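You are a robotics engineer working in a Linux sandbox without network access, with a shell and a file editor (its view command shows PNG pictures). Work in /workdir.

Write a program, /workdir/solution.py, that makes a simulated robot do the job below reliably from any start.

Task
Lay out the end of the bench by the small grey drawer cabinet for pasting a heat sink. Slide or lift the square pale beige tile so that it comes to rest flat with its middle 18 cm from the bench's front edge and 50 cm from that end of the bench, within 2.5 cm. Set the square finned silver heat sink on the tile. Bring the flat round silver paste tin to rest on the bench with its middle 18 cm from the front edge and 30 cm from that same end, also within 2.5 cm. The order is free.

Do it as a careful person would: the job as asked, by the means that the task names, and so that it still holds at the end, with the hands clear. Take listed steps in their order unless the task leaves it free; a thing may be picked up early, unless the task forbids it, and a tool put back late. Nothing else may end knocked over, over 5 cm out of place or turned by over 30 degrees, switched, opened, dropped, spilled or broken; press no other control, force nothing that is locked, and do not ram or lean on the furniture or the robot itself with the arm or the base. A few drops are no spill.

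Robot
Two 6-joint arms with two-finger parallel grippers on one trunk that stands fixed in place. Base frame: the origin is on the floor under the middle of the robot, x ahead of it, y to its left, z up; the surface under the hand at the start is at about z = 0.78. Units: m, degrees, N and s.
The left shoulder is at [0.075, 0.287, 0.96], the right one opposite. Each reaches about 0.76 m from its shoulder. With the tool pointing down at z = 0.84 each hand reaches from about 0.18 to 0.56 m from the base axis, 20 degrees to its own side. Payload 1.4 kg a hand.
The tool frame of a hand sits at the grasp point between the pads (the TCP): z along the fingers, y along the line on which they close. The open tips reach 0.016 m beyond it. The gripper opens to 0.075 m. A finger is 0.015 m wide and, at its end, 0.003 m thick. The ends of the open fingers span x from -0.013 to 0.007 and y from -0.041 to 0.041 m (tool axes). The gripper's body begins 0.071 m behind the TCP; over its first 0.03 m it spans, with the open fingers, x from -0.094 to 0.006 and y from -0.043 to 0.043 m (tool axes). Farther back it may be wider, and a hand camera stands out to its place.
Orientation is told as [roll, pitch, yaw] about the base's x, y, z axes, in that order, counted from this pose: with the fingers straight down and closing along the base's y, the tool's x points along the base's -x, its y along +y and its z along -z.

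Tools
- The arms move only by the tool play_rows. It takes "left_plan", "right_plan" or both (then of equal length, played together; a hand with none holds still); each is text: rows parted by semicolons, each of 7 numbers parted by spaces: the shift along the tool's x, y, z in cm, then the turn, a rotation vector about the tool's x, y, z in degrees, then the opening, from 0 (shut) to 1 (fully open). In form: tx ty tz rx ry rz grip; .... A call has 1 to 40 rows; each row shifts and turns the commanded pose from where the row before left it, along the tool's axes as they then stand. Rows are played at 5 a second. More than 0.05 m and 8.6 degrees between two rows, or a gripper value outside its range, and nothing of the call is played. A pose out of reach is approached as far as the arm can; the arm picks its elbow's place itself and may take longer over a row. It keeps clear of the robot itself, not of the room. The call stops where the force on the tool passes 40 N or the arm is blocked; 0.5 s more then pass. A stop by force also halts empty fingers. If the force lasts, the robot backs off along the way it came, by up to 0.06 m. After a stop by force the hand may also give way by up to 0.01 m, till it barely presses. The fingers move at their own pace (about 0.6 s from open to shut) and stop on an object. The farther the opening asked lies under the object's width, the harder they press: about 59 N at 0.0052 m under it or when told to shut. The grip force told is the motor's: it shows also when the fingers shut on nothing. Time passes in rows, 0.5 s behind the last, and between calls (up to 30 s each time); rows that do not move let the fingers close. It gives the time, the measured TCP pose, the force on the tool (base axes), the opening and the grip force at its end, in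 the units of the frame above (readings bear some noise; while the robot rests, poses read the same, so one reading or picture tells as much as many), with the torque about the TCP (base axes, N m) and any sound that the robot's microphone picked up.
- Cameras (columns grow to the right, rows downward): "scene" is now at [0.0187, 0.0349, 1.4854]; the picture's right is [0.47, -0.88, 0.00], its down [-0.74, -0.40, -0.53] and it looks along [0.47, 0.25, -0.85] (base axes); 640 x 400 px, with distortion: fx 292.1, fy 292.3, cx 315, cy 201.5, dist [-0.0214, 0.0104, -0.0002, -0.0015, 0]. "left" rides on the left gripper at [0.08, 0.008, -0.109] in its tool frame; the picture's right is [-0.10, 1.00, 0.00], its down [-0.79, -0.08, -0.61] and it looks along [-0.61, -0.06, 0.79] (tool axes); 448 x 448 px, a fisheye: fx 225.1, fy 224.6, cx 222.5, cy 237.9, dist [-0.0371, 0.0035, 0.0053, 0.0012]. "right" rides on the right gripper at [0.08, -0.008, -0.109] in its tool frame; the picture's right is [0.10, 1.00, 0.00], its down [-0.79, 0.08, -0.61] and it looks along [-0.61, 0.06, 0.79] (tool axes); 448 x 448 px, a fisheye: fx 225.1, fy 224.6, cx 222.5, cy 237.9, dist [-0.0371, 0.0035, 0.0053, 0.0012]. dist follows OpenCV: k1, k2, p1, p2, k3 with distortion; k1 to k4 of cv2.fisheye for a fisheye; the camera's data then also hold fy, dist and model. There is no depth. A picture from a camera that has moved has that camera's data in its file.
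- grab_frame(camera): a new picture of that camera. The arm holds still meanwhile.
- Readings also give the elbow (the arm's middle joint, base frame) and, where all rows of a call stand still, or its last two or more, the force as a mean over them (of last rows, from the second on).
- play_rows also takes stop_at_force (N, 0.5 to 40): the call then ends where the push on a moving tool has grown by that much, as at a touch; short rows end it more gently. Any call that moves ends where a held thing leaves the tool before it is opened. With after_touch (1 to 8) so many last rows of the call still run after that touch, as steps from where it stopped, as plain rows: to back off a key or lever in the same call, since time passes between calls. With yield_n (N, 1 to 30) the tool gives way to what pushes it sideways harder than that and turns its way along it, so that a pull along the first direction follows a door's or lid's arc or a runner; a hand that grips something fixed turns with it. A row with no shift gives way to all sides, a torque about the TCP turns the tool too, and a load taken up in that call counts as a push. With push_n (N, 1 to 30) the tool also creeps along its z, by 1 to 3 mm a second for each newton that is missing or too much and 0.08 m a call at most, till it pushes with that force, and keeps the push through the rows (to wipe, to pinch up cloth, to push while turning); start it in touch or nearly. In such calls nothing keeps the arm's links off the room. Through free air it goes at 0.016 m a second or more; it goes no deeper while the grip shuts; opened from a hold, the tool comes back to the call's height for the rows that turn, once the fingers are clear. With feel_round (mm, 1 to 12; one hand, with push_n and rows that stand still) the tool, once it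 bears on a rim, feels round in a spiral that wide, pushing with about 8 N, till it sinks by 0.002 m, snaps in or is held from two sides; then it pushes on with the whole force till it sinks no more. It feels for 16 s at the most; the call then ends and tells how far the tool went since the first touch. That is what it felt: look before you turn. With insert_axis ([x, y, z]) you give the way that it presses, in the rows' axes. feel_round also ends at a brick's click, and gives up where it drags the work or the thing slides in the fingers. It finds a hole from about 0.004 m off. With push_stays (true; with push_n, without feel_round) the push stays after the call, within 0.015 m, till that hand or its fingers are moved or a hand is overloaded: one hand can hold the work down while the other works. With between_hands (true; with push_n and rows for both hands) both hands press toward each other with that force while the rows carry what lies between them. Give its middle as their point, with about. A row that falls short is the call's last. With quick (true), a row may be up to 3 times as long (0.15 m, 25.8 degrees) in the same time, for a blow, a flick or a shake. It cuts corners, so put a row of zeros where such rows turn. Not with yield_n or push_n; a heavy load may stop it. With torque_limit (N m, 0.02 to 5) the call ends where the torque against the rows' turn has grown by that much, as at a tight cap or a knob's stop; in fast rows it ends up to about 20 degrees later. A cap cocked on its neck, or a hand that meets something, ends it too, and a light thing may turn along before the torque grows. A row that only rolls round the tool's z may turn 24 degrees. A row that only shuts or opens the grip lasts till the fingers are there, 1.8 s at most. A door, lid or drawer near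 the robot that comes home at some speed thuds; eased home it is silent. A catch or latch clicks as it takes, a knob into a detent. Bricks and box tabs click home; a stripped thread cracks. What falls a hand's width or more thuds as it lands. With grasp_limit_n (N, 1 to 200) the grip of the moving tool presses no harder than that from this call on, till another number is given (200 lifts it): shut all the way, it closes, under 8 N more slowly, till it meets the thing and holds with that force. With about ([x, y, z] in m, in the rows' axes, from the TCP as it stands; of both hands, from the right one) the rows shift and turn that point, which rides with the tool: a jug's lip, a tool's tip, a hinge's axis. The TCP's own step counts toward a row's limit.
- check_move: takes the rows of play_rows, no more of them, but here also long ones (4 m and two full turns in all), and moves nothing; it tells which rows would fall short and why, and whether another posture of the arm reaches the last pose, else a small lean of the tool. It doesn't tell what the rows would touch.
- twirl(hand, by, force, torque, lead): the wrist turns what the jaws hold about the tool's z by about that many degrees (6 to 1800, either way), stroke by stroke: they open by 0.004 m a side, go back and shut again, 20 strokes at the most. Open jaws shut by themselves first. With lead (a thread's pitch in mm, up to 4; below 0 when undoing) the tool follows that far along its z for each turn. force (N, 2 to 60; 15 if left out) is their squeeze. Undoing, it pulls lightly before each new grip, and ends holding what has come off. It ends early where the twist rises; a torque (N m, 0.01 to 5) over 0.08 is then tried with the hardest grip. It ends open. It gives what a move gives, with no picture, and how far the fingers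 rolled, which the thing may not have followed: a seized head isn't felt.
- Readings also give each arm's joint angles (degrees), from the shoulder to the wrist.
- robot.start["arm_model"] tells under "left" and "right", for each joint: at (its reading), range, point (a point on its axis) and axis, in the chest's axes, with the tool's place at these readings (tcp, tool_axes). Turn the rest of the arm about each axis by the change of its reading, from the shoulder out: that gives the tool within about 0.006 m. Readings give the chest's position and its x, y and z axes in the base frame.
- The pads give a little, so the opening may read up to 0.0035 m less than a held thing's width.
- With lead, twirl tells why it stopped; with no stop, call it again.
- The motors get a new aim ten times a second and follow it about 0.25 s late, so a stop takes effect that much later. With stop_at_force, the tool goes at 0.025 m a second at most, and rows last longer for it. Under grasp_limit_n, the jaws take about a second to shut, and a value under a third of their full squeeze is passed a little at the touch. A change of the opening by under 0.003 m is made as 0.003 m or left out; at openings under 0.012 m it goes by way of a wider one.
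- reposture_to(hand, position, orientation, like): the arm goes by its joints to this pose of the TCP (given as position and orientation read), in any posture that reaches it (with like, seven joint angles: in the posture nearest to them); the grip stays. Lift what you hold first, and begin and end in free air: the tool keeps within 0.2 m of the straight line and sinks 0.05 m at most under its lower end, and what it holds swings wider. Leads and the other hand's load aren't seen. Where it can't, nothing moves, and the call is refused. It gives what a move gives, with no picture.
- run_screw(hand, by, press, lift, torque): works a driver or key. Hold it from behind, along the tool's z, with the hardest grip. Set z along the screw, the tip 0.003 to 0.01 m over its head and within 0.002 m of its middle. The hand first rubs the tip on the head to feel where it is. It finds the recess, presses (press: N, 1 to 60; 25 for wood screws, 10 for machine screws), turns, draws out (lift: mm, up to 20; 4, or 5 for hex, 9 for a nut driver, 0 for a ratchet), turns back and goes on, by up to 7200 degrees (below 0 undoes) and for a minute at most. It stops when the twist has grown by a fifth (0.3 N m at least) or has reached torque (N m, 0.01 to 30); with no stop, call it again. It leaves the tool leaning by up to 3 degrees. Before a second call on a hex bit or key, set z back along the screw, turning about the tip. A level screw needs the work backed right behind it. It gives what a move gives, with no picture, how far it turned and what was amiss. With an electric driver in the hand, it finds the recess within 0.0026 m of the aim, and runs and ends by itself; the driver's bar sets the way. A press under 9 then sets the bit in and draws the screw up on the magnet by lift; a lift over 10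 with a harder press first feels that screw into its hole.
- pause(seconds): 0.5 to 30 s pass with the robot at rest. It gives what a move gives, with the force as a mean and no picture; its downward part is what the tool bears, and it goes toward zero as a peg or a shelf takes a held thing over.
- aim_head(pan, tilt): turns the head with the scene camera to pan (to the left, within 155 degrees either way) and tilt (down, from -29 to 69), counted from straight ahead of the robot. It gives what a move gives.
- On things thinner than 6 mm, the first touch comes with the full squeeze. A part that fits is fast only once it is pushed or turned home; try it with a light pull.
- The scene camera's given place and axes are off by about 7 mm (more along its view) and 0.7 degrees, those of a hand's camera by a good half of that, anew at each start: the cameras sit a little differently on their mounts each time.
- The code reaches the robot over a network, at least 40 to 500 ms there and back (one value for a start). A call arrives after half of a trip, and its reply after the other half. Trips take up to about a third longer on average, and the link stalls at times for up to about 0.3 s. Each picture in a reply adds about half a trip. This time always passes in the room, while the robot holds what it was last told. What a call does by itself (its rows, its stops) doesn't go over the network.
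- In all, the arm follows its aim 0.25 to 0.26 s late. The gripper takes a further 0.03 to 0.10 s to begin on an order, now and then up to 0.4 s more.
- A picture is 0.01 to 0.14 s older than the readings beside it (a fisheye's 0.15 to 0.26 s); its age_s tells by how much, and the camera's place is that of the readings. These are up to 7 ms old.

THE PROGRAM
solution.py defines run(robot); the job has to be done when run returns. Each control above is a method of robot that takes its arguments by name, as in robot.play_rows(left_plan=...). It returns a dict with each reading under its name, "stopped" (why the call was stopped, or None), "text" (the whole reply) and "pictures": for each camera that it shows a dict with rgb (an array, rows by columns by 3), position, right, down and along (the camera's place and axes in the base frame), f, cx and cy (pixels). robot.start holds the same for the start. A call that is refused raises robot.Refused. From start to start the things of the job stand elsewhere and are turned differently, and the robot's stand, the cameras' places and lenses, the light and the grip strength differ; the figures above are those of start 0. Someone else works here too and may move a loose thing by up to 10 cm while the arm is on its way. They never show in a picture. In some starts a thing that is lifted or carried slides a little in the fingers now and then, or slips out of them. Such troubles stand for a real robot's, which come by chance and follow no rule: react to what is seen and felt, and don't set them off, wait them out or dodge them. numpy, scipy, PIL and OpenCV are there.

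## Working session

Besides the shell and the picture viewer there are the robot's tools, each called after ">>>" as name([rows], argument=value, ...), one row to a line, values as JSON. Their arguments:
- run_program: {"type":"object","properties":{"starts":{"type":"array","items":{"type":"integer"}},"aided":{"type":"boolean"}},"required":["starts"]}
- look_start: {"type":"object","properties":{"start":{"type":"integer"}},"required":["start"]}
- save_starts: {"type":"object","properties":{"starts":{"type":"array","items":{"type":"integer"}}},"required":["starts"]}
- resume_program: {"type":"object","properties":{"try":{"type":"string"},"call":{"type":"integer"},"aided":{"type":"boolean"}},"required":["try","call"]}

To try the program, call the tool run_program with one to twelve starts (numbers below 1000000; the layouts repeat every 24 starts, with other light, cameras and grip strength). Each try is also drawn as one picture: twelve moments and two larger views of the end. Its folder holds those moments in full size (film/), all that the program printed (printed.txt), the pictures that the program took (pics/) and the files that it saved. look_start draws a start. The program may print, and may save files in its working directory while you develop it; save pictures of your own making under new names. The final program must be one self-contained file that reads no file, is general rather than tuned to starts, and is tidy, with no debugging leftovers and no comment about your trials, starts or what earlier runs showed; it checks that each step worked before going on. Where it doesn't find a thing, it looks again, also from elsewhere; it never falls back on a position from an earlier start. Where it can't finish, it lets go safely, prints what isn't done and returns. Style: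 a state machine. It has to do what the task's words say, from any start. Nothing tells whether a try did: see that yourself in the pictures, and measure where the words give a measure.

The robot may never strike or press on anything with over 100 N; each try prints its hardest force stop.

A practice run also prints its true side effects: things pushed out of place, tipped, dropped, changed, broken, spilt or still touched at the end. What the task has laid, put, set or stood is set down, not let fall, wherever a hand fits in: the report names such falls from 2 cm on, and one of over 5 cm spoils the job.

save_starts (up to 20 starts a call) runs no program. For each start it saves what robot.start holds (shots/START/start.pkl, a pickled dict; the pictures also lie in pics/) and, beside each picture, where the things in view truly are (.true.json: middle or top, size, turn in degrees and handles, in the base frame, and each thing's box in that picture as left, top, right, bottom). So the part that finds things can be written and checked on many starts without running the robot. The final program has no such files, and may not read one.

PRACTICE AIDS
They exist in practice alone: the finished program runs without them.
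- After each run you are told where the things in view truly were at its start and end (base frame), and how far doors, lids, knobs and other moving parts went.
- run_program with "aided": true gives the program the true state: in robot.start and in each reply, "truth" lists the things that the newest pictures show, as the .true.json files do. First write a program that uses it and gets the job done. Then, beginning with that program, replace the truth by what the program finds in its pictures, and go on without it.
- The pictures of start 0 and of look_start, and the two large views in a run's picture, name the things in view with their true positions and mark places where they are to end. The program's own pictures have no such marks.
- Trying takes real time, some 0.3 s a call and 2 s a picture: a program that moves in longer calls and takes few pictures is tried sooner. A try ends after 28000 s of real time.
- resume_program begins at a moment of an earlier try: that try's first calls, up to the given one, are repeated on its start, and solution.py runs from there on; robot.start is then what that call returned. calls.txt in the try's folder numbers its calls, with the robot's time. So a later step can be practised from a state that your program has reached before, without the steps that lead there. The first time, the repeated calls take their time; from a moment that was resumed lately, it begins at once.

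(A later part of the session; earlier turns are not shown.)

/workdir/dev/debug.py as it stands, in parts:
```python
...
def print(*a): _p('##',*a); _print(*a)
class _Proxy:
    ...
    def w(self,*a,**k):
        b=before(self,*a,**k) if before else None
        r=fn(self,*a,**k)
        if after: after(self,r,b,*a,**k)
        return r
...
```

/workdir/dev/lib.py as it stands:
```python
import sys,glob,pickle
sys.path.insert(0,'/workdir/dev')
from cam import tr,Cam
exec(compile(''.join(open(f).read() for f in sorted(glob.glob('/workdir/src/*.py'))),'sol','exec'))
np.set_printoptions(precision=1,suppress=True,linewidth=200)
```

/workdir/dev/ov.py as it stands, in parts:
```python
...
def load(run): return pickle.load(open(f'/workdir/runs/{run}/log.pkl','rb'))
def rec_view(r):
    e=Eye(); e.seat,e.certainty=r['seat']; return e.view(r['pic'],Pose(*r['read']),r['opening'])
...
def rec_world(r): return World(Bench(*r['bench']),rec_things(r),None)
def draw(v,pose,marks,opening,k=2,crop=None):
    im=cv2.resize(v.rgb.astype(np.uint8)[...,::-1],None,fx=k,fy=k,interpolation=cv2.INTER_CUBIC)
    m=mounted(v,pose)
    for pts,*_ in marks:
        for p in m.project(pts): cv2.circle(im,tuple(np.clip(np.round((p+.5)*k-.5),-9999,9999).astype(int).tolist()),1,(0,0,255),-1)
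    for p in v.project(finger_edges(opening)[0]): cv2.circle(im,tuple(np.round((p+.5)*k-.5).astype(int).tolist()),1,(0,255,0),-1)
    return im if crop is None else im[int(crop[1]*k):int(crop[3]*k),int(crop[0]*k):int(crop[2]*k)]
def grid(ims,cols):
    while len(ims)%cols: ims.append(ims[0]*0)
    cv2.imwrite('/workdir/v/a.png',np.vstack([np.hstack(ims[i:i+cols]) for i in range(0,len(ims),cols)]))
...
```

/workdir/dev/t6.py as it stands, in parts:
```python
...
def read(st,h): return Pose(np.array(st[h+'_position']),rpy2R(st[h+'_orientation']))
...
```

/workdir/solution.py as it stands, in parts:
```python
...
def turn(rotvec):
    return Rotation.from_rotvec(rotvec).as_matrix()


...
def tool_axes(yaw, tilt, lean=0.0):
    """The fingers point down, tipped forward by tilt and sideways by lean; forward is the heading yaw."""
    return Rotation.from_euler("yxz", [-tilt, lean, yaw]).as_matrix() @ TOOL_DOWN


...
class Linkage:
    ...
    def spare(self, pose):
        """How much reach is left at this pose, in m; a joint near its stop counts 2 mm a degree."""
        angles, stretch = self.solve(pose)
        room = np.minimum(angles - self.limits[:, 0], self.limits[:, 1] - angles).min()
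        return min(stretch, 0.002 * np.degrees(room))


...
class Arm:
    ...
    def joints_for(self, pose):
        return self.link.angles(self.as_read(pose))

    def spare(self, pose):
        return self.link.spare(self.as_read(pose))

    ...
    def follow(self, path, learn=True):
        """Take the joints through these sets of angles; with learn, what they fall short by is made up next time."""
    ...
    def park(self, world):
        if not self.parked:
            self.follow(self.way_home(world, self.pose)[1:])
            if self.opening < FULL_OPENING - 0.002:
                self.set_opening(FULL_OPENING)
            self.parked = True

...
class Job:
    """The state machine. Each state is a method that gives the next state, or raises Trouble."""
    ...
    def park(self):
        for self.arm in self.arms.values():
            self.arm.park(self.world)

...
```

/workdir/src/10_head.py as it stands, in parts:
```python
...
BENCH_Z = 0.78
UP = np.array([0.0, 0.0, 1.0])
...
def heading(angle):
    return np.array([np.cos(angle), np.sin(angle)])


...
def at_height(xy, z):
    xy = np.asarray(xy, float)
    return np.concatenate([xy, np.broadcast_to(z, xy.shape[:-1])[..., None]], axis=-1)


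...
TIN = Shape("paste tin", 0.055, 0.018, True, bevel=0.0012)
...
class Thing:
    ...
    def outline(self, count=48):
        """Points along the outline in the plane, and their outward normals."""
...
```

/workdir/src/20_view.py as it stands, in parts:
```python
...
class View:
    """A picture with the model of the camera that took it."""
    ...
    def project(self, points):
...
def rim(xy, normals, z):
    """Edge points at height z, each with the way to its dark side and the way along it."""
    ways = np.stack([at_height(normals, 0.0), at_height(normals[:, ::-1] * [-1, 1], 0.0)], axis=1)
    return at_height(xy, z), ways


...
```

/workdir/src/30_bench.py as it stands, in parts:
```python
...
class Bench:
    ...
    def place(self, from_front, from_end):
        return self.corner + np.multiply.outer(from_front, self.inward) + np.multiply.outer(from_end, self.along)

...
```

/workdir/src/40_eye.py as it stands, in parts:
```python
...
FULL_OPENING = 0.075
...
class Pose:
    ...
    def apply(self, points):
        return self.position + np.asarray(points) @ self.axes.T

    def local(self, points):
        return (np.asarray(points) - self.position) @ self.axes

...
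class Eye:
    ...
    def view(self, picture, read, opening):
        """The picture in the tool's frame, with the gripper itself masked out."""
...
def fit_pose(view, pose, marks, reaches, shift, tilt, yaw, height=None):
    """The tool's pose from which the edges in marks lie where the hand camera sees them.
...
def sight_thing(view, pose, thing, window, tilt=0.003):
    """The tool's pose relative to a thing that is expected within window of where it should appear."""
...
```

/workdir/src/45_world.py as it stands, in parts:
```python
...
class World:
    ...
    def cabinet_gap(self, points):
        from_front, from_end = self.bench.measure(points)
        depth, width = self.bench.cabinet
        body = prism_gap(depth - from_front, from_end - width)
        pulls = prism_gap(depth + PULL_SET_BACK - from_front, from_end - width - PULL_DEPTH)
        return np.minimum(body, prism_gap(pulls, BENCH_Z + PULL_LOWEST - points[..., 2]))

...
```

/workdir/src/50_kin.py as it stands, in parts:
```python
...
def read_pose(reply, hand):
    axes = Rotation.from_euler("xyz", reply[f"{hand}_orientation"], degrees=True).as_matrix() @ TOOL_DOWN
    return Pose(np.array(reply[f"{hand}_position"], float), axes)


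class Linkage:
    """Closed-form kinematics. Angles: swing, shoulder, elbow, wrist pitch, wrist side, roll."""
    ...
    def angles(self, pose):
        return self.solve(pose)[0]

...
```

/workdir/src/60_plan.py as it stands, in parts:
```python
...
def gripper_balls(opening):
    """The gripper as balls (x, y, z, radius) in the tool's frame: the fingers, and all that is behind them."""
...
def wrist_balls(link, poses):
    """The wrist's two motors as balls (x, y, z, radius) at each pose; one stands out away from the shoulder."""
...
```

View /workdir/v/a.png

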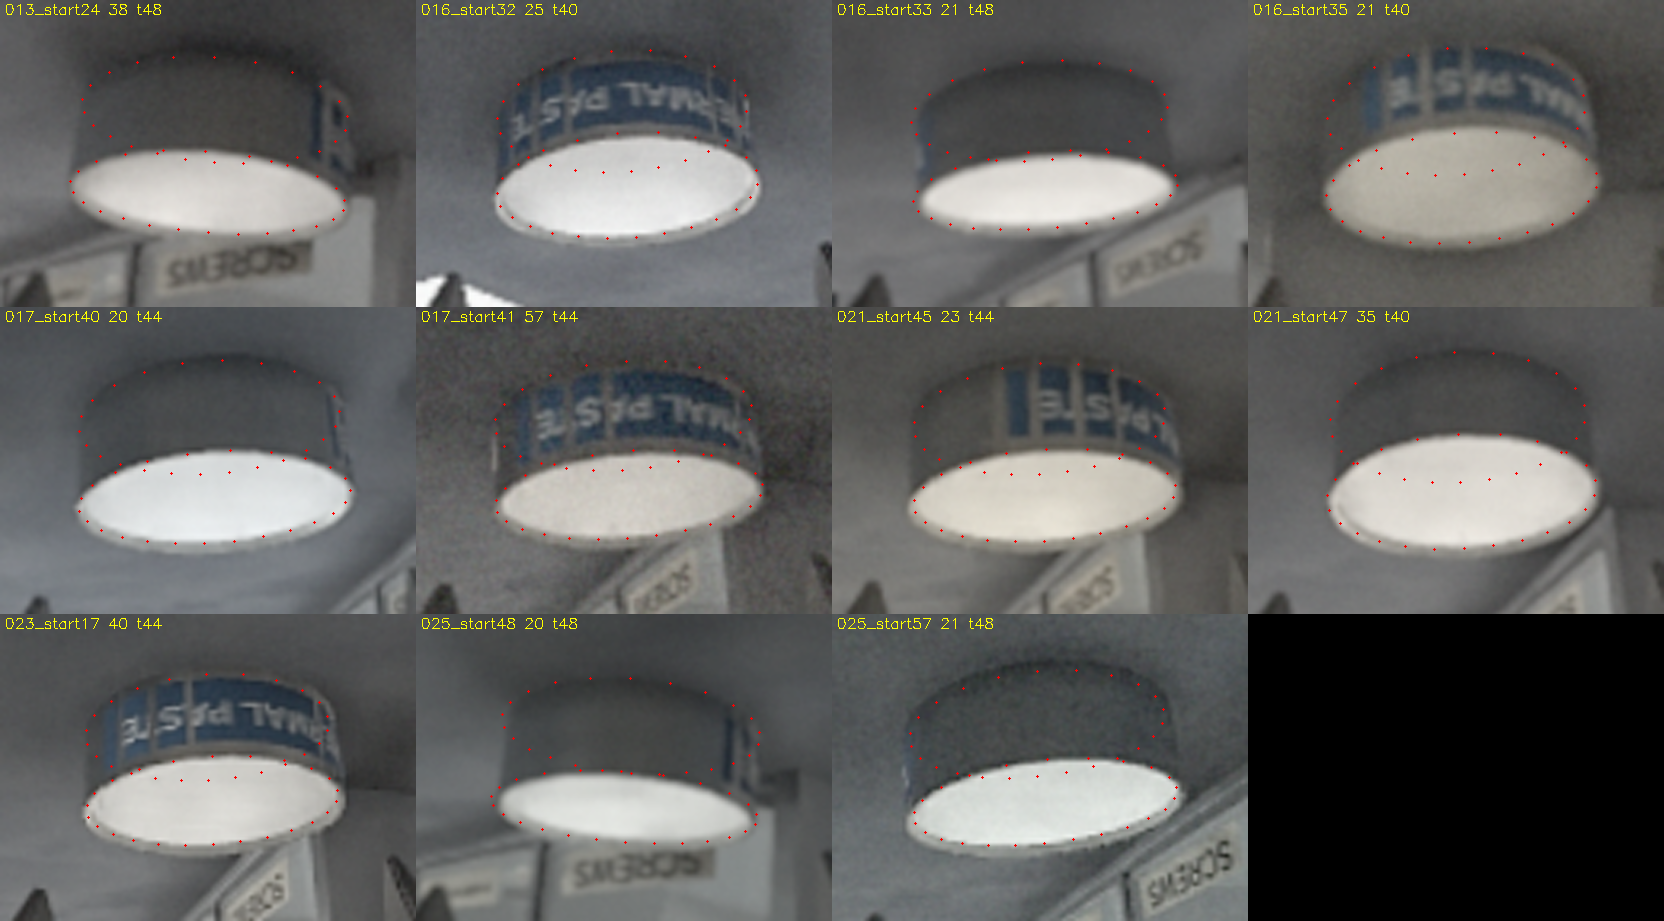

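```bash
cd /workdir/dev; cat > t32.py <<'EOF'
import pickle,numpy as np,cv2
R=pickle.load(open('/workdir/v/tin.pkl','rb'))
S=sorted([r for r in R if r['p'][2]==1],key=lambda r:r['elev'])[:36]; ims=[]; rs=np.arange(22,33.1,.2)
for r in S:
    im=np.full((150,260,3),255,np.uint8); X=lambda x:int((x-22)/11*259)
    for x in range(23,33): cv2.line(im,(X(x),0),(X(x),150),(225,225,225),1)
    cv2.line(im,(X(27.5),0),(X(27.5),150),(0,0,0),1); est=[]
    for pr,col in zip(r['prof'],((255,0,0),(0,0,255))):
        g=np.linalg.norm(pr[4:]-pr[:-4],axis=1); x=rs[2:-2]
        cv2.polylines(im,[np.array([[X(a),148-int(b/g.max()*120)] for a,b in zip(x,g)])],False,col,1)
    cv2.putText(im,'%s %d el%.0f'%(r['p'][0],r['p'][1],r['elev']),(2,12),0,.42,(0,0,0),1); cv2.rectangle(im,(0,0),(259,149),(0,0,0),1); ims.append(im)
cv2.imwrite('/workdir/v/a.png',np.vstack([np.hstack(ims[i:i+6]) for i in range(0,36,6)]))
EOF
python3 t32.py
```

```text
(no output)
```

View /workdir/v/a.png

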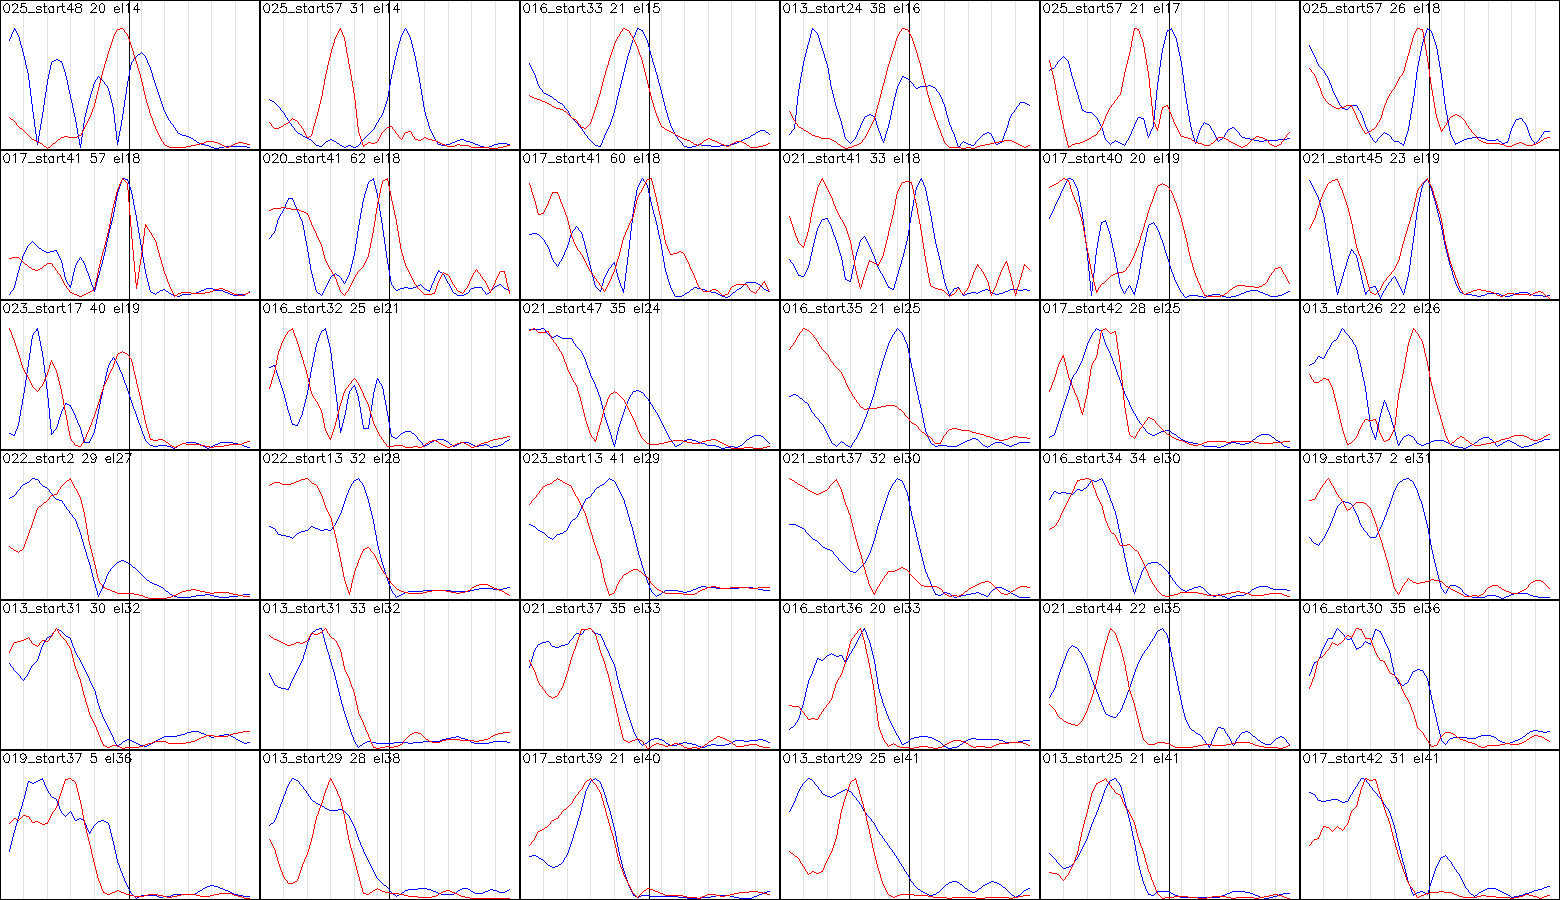

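```bash
cd /workdir/dev; cat > t33.py <<'EOF'
from t31 import *
ims=[]
for run,i in (('025_start57',20),('025_start57',21),('025_start57',23),('025_start57',31),('025_start48',19),('025_start48',20)):
    st,log=load(run); r=log[i]; v=rec_view(r); w=rec_world(r); tin=w.things[TIN]; b=w.bench
    p0=Pose(*r['pose']); pose=sight_thing(v,p0,tin,0.03,0.003)
    xy,n=tin.outline(); mark=(*rim(xy-.0009*n,n,tin.top),np.zeros(len(xy)))
    f=fit_pose(v,pose,[mark],(4,3,2,2),0.02,0.003,0.003)[0]
    d,wd=b.cabinet; zs=np.arange(0,.29,.01)
    pts=[at_height(np.tile(b.place(d,e),(len(zs),1)),BENCH_Z+zs) for e in (wd,0.003)]+[at_height(b.place(np.full(17,d),np.linspace(0,wd,17)),BENCH_Z),at_height(b.place(np.linspace(d,d+.3,31),np.full(31,wd)),BENCH_Z)]
    v.rgb=255*(v.rgb/255)**.6
    ims.append(draw(v,f,[mark]+[(p,) for p in pts],r['opening'],k=1.9,crop=(130,110,420,380)))
    fi,bo=gripper_balls(FULL_OPENING); print(run,i,'gap fingers %.0f body %.0f'%(w.cabinet_gap(f.apply(fi[:,:3])).min()*1e3,(w.cabinet_gap(f.apply(bo[:,:3]))-bo[:,3]).min()*1e3),bo[np.argmin(w.cabinet_gap(f.apply(bo[:,:3]))-bo[:,3])]*1e3)
grid(ims,3)
EOF
python3 t33.py
```

```text
025_start57 20 gap fingers 59 body 61 [-84.   57.5 -76.   10. ]
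025_start57 21 gap fingers 17 body 19 [-84.   57.5 -76.   10. ]
025_start57 23 gap fingers 18 body 20 [-84.   57.5 -76.   10. ]
025_start57 31 gap fingers 28 body 29 [-84.   57.5 -76.   10. ]
025_start48 19 gap fingers 73 body 79 [-84.  -14.4 -76.   10. ]
025_start48 20 gap fingers 24 body 29 [-84.  -14.4 -76.   10. ]
```

View /workdir/v/a.png

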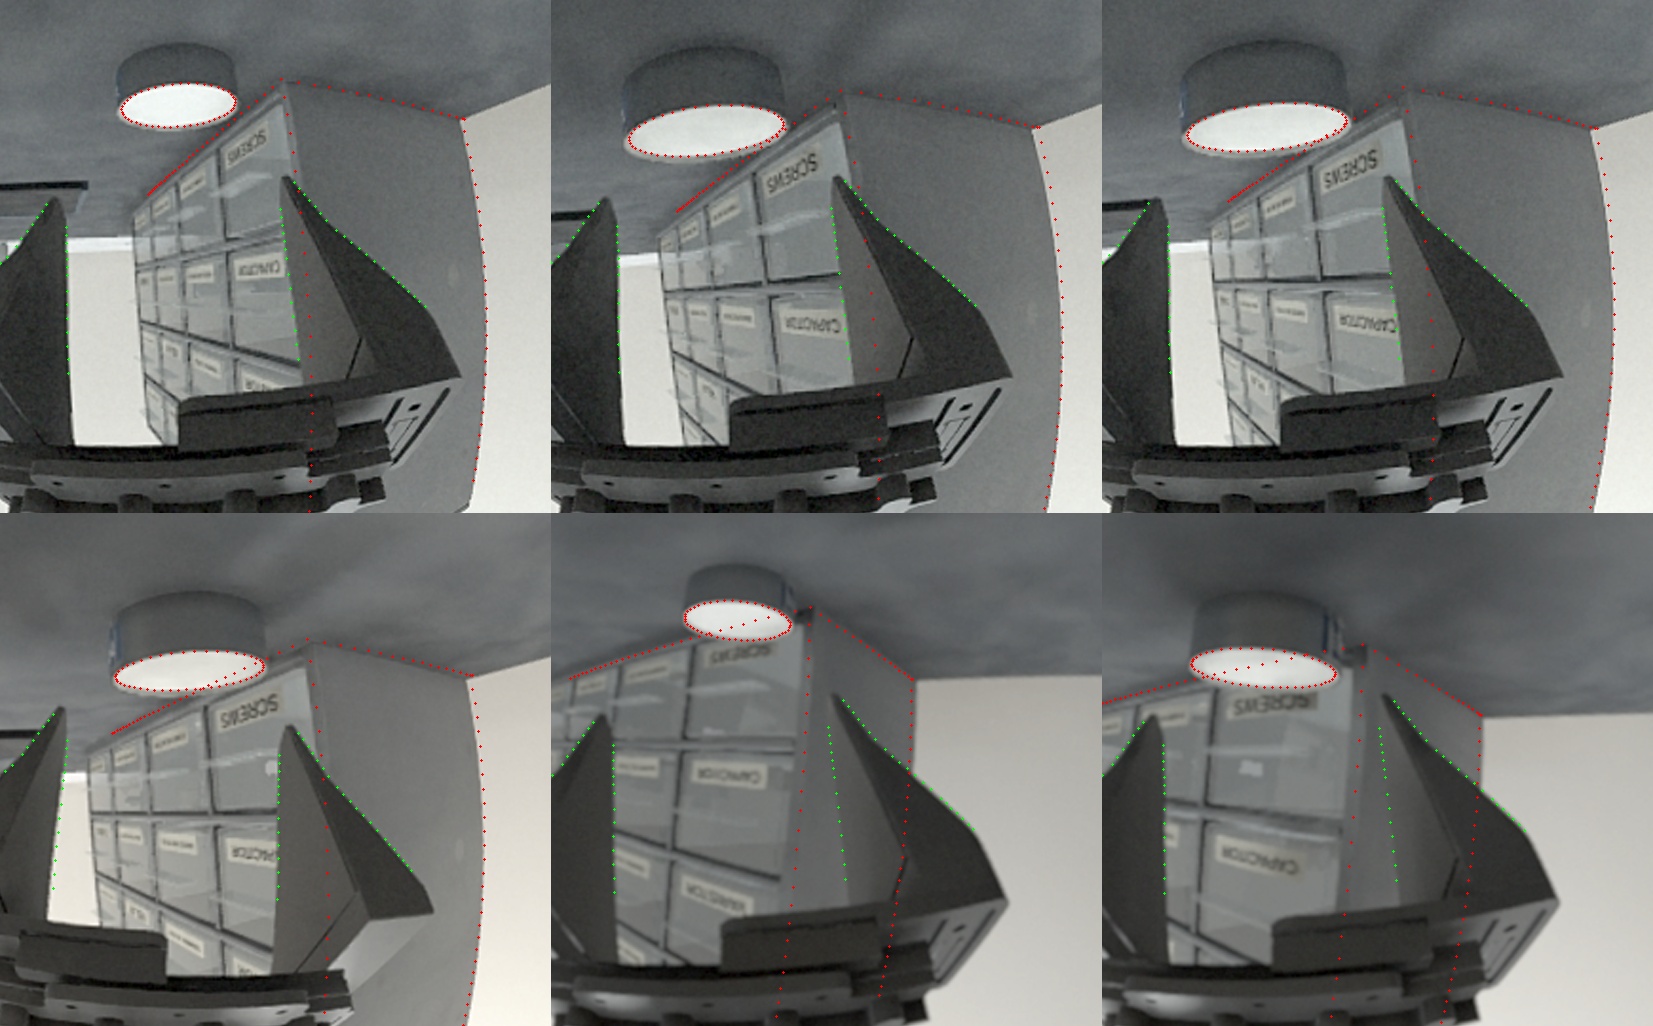

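```bash
cd /workdir; n=$(grep -n "plan Carry paste" runs/025_start57/debug.txt | head -1 | cut -d: -f1); sed -n "$n,$((n+12))p" runs/025_start57/debug.txt | grep move | cut -c18-170; cd dev; python3 - <<'EOF'
from t31 import *
import types
st,log=load('025_start57'); link=Linkage(st,'left')
for i in (20,21,23):
    r=log[i]; rd=Pose(*r['read']); a=link.angles(rd); print(np.degrees(a))
    c,rad=wrist_balls(link,[rd]); print(' tcp',rd.position*1e3,'wrist',rd.apply(link.wrist)*1e3, 'balls',(c[0,:3]*1e3).round().tolist())
    swing,sh,bend,flex,aside,roll=a; out=at_height(heading(swing),0.); ways=[np.cos(x)*out+np.sin(x)*UP for x in np.cumsum([0,sh,bend,flex])]
    print(' joints',[((link.base+np.array(link.links[:k])@np.array(ways[:k]))*1e3).round().tolist() for k in (1,2,3,4)])
EOF
ls ../runs/025_start57/film; python3 - <<'EOF'
from PIL import Image
import glob
print([ (f,Image.open(f).size) for f in sorted(glob.glob('/workdir/runs/025_start57/film/*'))][:2])
EOF
```

```text
.2 to [608.8 87.0 825.2] err [-12.0 -0.9 6.9] [1.7 0.7 1.2] tipz 36.9 sag [-0.8 0.8 -0.3 -2.2 1.5 -1.4] op 74.9 sp 45 F [-14.6, 2.8, 3.3]
.5 to [608.8 87.0 825.2] err [-10.1 0.4 6.0] [2.2 0.4 1.5] tipz 36.1 sag [-1.5 1.2 0.1 -4.7 3.5 -2.0] op 74.9 sp 43 F [-10.4, -3.4, 6.2]
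.7 to [608.8 87.0 825.2] err [-8.0 0.8 4.9] [2.2 -0.4 1.8] tipz 35.1 sag [-1.5 1.6 0.1 -5.0 5.0 -2.0] op 74.9 sp 44 F [-16.6, -3.9, 8.2]
.4 to [608.8 87.0 825.2] err [-4.1 -1.5 6.9] [1.9 -1.7 1.9] tipz 37.3 sag [-1.5 1.9 0.1 -5.0 5.0 -2.0] op 74.9 sp 46 F [-11.6, -7.1, 10.0]
.7 to [608.8 87.0 825.2] err [-3.6 -1.8 6.6] [1.8 -1.9 2.0] tipz 37.0 sag [-1.5 2.0 0.1 -5.0 5.0 -2.0] op 74.9 sp 46 F [-18.4, -2.2, 8.7]
.3 to [608.8 87.0 825.2] err [-2.9 -1.7 6.8] [1.8 -2.2 2.1] tipz 37.2 sag [-1.5 2.0 0.1 -5.0 5.0 -2.0] op 74.9 sp 46 F [-18.6, -1.3, 9.1]
[-33.8  43.9 -60.5 -40.5  38.5 -45.2]
 tcp [559.   61.7 866.4] wrist [ 469.2   26.6 1008.9] balls [[508.0, 1.0, 1039.0], [503.0, 4.0, 947.0], [542.0, 1.0, 1057.0]]
 joints [[77.0, 289.0, 960.0], [235.0, 183.0, 1143.0], [436.0, 49.0, 1071.0], [469.0, 27.0, 1009.0]]
[-29.9  33.1 -47.7 -43.   39.1 -42.8]
 tcp [601.   83.6 835.3] wrist [515.3  38.6 977.6] balls [[556.0, 15.0, 1007.0], [550.0, 19.0, 915.0], [590.0, 18.0, 1025.0]]
 joints [[77.0, 290.0, 960.0], [269.0, 180.0, 1104.0], [481.0, 58.0, 1040.0], [515.0, 39.0, 978.0]]
[-30.   33.1 -49.  -39.8  39.9 -42.8]
 tcp [605.5  82.  834.3] wrist [515.1  37.3 973.7] balls [[554.0, 15.0, 1005.0], [551.0, 16.0, 913.0], [588.0, 17.0, 1024.0]]
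 joints [[77.0, 290.0, 960.0], [269.0, 179.0, 1104.0], [479.0, 58.0, 1035.0], [515.0, 37.0, 974.0]]
00_0s.png
01_17s.png
02_32s.png
03_58s.png
04_72s.png
05_94s.png
06_111s.png
07_126s.png
08_151s.png
09_180s.png
10_212s.png
11_228s.png
[('/workdir/runs/025_start57/film/00_0s.png', (640, 400)), ('/workdir/runs/025_start57/film/01_17s.png', (640, 400))]
```

```bash
cd /workdir/dev; cat > t34.py <<'EOF'
from t31 import *
from PIL import Image
st,log=load('025_start57'); sv=View(log[19]['pic']); r=log[22]; v=rec_view(r); w=rec_world(r); tin=w.things[TIN]
pose=sight_thing(v,Pose(*r['pose']),tin,0.03,0.003); xy,n=tin.outline(); mark=(*rim(xy-.0009*n,n,tin.top),np.zeros(len(xy)))
f=fit_pose(v,pose,[mark],(4,3,2,2),0.02,0.003,0.003)[0]
fi,bo=gripper_balls(FULL_OPENING)
def panel(rgb,view,pose,half=55,dots=True):
    c=view.project(pose.apply([-0.04,0,-0.06])); x0,y0=int(c[0])-half,int(c[1])-half; K=800/(2*half)
    im=cv2.resize((255*(rgb/255.)**.55).astype(np.uint8)[y0:y0+2*half,x0:x0+2*half,::-1],None,fx=K,fy=K,interpolation=cv2.INTER_CUBIC)
    P=lambda p:tuple(np.round((p-[x0,y0]+.5)*K-.5).astype(int).tolist())
    for p in view.project(pose.apply(fi[:,:3])): cv2.circle(im,P(p),2,(0,255,0),-1)
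    for b in bo:
        q=pose.apply(b[:3]); cv2.circle(im,P(view.project(q)),int(K*292*b[3]/((q-view.position)@view.axes[:,2])),(0,0,255),1)
    return im
rgb=np.array(Image.open('/workdir/runs/025_start57/film/07_126s.png').convert('RGB'))
s0=View(st['pictures']['scene'])
cv2.imwrite('/workdir/v/a.png',np.hstack([panel(rgb,sv,f),panel(s0.rgb,s0,read_pose(st,'right'),half=85)]))
EOF
python3 t34.py
```

```text
(no output)
```

View /workdir/v/a.png

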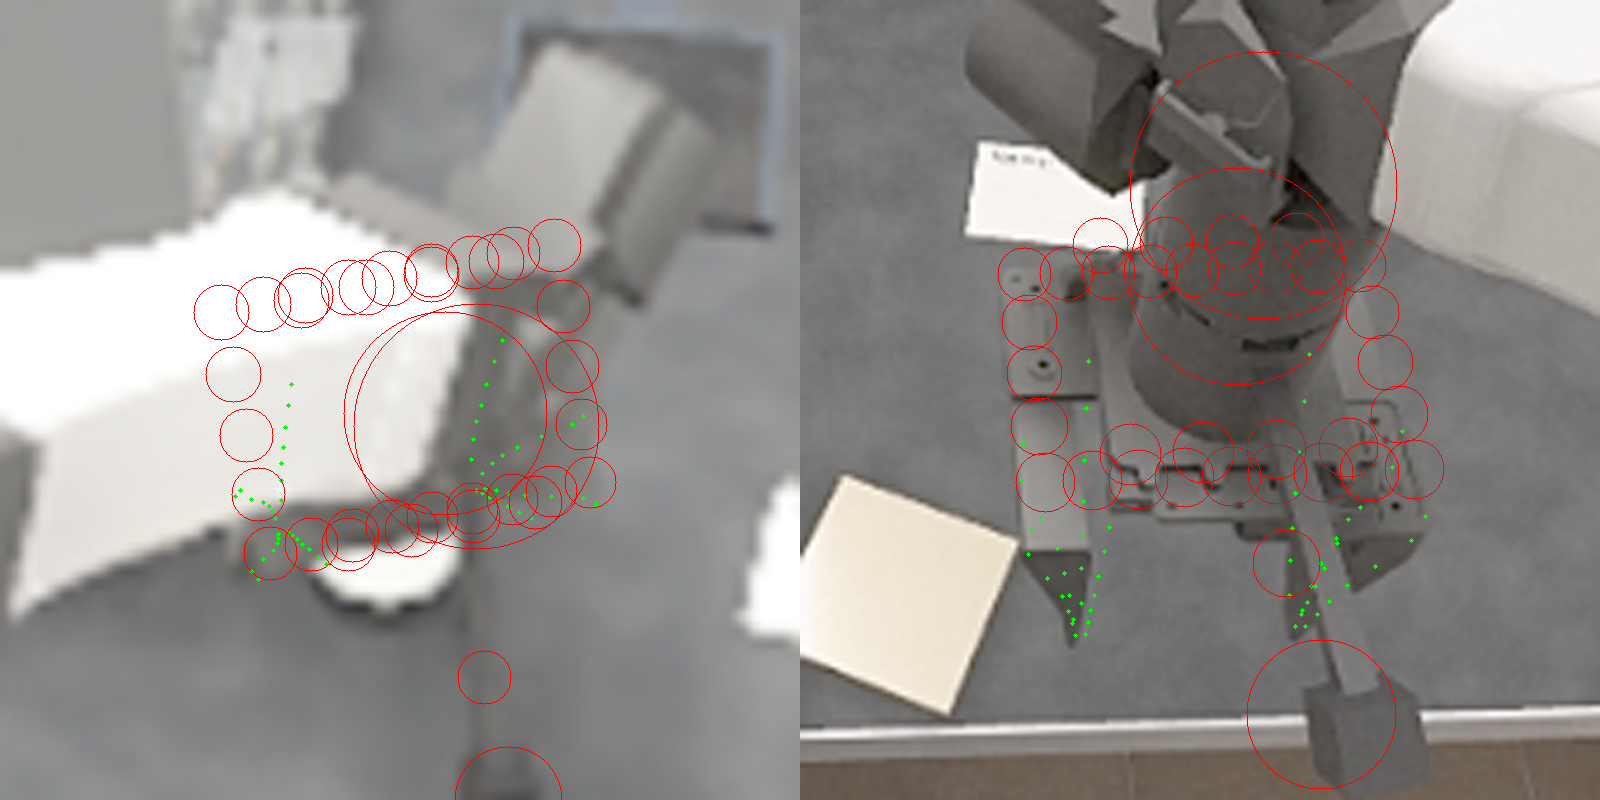

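```bash
cd /workdir; cat src/*.py > solution.py; cat >> solution.py <<'EOF'

def run(robot):
    import pickle
    job=Job(robot); job.park(); arm=job.arms['right']; out=[]
    robot.aim_head(pan=-12,tilt=42)
    for pos,yaw,tilt,roll in (((.46,-.08,1.17),25,100,90),((.46,-.08,1.17),25,100,-90),((.46,-.08,1.17),25,110,0),((.46,-.08,1.17),25,110,50)):
        axes=tool_axes(np.radians(yaw),np.radians(tilt))@turn([0,0,np.radians(roll)])
        goal=Pose(np.array(pos),axes); a=arm.link.angles(arm.read); b=arm.joints_for(goal)
        print(np.degrees(b).round(),arm.spare(goal))
        try: arm.follow(list(np.linspace(a,b,30))[1:])
        except Trouble as t: print(t)
        out.append((robot.grab_frame(camera='scene')['pictures']['scene'],arm.read.position,arm.read.axes))
    pickle.dump(out,open('shots.pkl','wb'))
EOF
```

```text
(no output)
```

>>> run_program(starts=[8], aided=true)

```text
start 8: the program ran to its end; ended at 36 s after 11 calls; force stops 0; side effects: none; picture: runs/026_start8/film.png
truly, at the start (base frame, m): ceramic tile middle [0.413, -0.017, 0.784], turned -66.0 degrees; repair bench middle [0.984, -1.06, 0.39], turned 180.0 degrees; spare heat sink middle [0.598, 0.275, 0.791], turned -84.0 degrees; thermal paste tin middle [0.601, 0.056, 0.789], turned 154.0 degrees; job card middle [0.675, -0.11, 0.78], turned -99.0 degrees; top left small parts cabinet drawer middle [0.705, 0.22, 1.028], slid to 0.0 (shut 0.0, open 0.125); second left small parts cabinet drawer middle [0.705, 0.22, 0.955], slid to 0.0 (shut 0.0, open 0.125); grey block battery middle [0.655, -0.288, 0.803], turned -172.0 degrees; third left small parts cabinet drawer middle [0.705, 0.22, 0.882], slid to 0.0 (shut 0.0, open 0.125)
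truly, at the end (base frame, m): ceramic tile middle [0.413, -0.017, 0.784], turned -66.0 degrees; repair bench middle [0.984, -1.06, 0.39], turned 180.0 degrees; spare heat sink middle [0.598, 0.275, 0.791], turned -84.0 degrees; thermal paste tin middle [0.601, 0.056, 0.789], turned 154.0 degrees; top left small parts cabinet drawer middle [0.705, 0.22, 1.028], slid to 0.0 (shut 0.0, open 0.125); second left small parts cabinet drawer middle [0.705, 0.22, 0.955], slid to 0.0 (shut 0.0, open 0.125); job card middle [0.675, -0.11, 0.78], turned -99.0 degrees
truly, parts that move: top left small parts cabinet drawer slides from 0 (shut) to 125 (open) mm: 0 at the start, 0 to 0 on the way, 0 at the end; second left small parts cabinet drawer slides from 0 (shut) to 125 (open) mm: 0 at the start, 0 to 0 on the way, 0 at the end; third left small parts cabinet drawer slides from 0 (shut) to 125 (open) mm: 0 at the start, 0 to 0 on the way, 0 at the end
[  22.   98. -119.   32.    3.   90.] 0.05508839947893066
[  39.   96. -118.   32.  -14.  -93.] 0.05092388203199212
[  31.   98. -120.   42.   -6.   -2.] 0.06538004026721729
[  24.   96. -121.   45.    1.   50.] 0.05770836795092255
```

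```bash
cd /workdir/dev; cat > t35.py <<'EOF'
from lib import *
S=pickle.load(open(sorted(glob.glob('/workdir/runs/*_start8/shots.pkl'))[-1],'rb')); ims=[]
fi,bo=gripper_balls(FULL_OPENING)
for p,pos,ax in S:
    v=View(p); pose=Pose(pos,ax); half=60; c=v.project(pose.apply([-0.04,0,-0.05])); x0,y0=int(c[0])-half,int(c[1])-half; K=640/(2*half)
    im=cv2.resize((255*(v.rgb/255.)**.5).astype(np.uint8)[y0:y0+2*half,x0:x0+2*half,::-1],None,fx=K,fy=K,interpolation=cv2.INTER_CUBIC)
    P=lambda p:tuple(np.round((p-[x0,y0]+.5)*K-.5).astype(int).tolist())
    for q in v.project(pose.apply(fi[:,:3])): cv2.circle(im,P(q),2,(0,255,0),-1)
    for b in bo:
        if b[3]<.02: q=pose.apply(b[:3]); cv2.circle(im,P(v.project(q)),2,(0,0,255),-1)
    ims.append(im); print(pose.local(v.position)*1e3)
cv2.imwrite('/workdir/v/a.png',np.vstack([np.hstack(ims[:2]),np.hstack(ims[2:])]))
EOF
python3 t35.py
```

```text
[ 235.2  394.7 -292.1]
[-231.2 -395.9 -289.5]
[-436.3  232.  -212.9]
[-106.1  485.2 -215.3]
```

View /workdir/v/a.png

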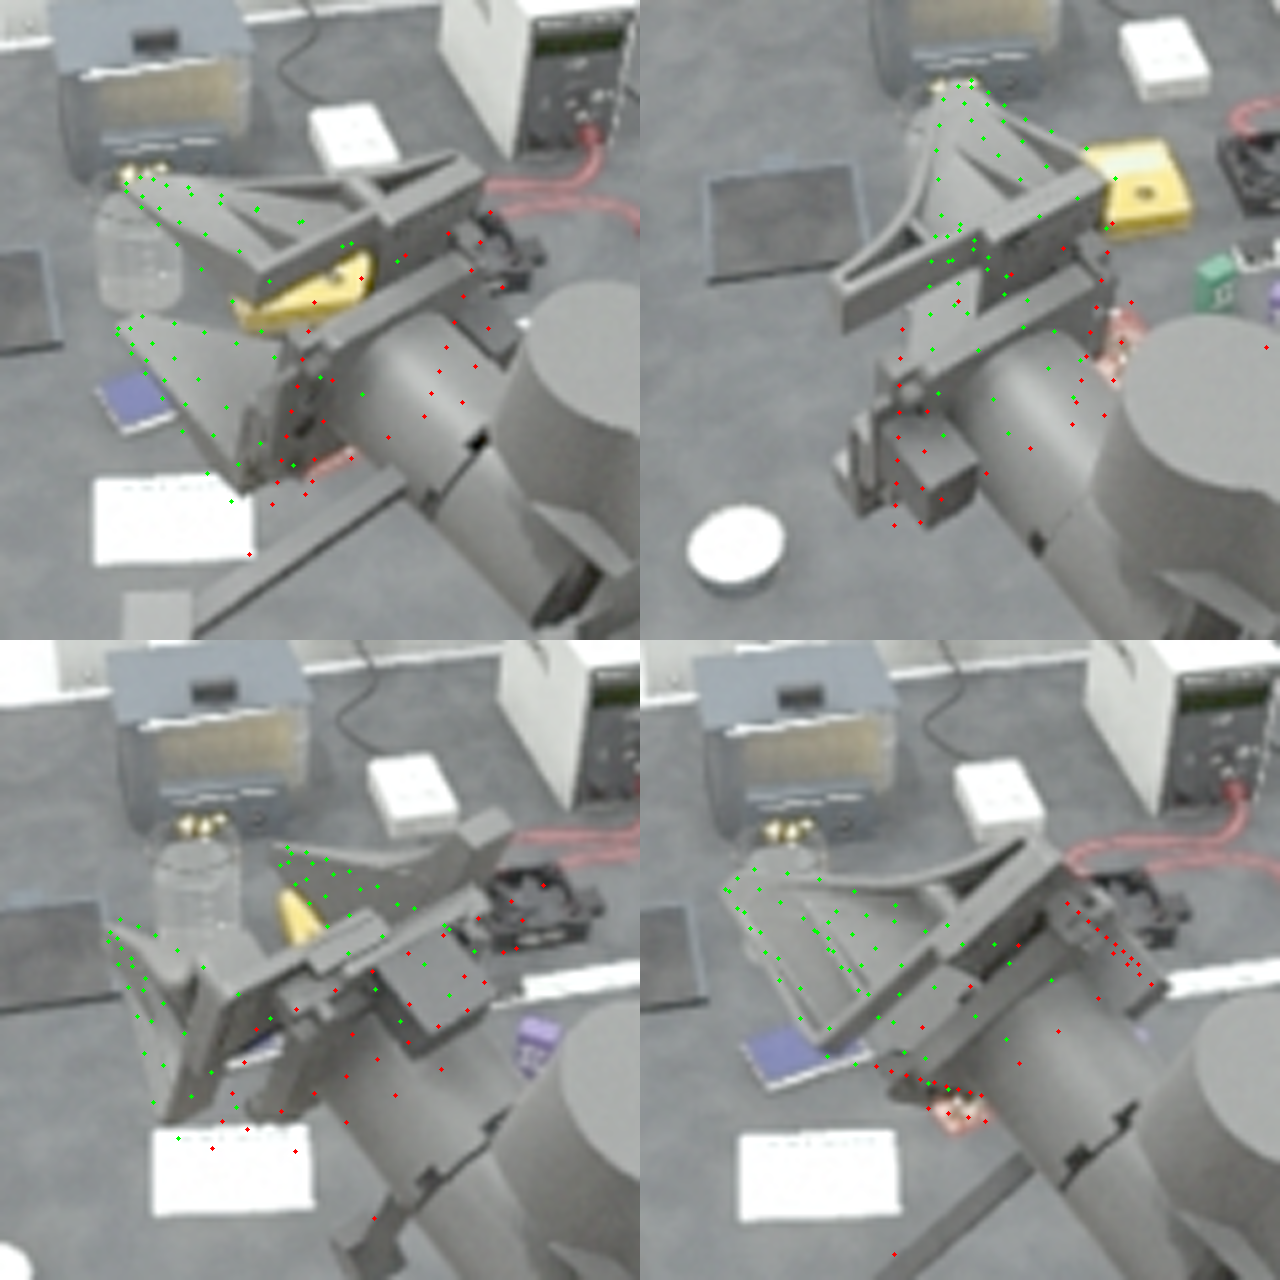

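```bash
cd /workdir/dev; cat > t36.py <<'EOF'
from lib import *
from scipy.optimize import least_squares
S=pickle.load(open(sorted(glob.glob('/workdir/runs/*_start8/shots.pkl'))[-1],'rb')); ims=[]
for k in (3,1):
    p,pos,ax=S[k]; v=View(p); pose=Pose(pos,ax); sg=1 if k==3 else -1
    # rectify onto the finger's mid plane
    xs=np.arange(0.03,-0.13,-0.0002); zs=np.arange(0.04,-0.11,-0.0002)
    X,Z=np.meshgrid(xs,zs); Y=sg*np.interp(Z,[-.048,.016],[.06,.041])
    px=v.project(pose.apply(np.stack([X,Y,Z],-1))).astype(np.float32)
    im=cv2.remap((255*(v.rgb/255.)**.5).astype(np.uint8)[...,::-1].copy(),px[...,0],px[...,1],cv2.INTER_CUBIC)
    for x in range(30,-130,-10):
        c=int((30-x)*5); cv2.line(im,(c,0),(c,749),(0,0,255) if x==0 else (255,150,0),1); cv2.putText(im,str(x),(c+2,12),0,.4,(0,255,255),1)
    for z in range(40,-110,-10):
        r=int((40-z)*5); cv2.line(im,(0,r),(799,r),(0,0,255) if z==0 else (255,150,0),1); cv2.putText(im,str(z),(2,r-2),0,.4,(0,255,255),1)
    ims.append(im)
cv2.imwrite('/workdir/v/a.png',np.hstack(ims))
EOF
python3 t36.py
```

```text
(no output)
```

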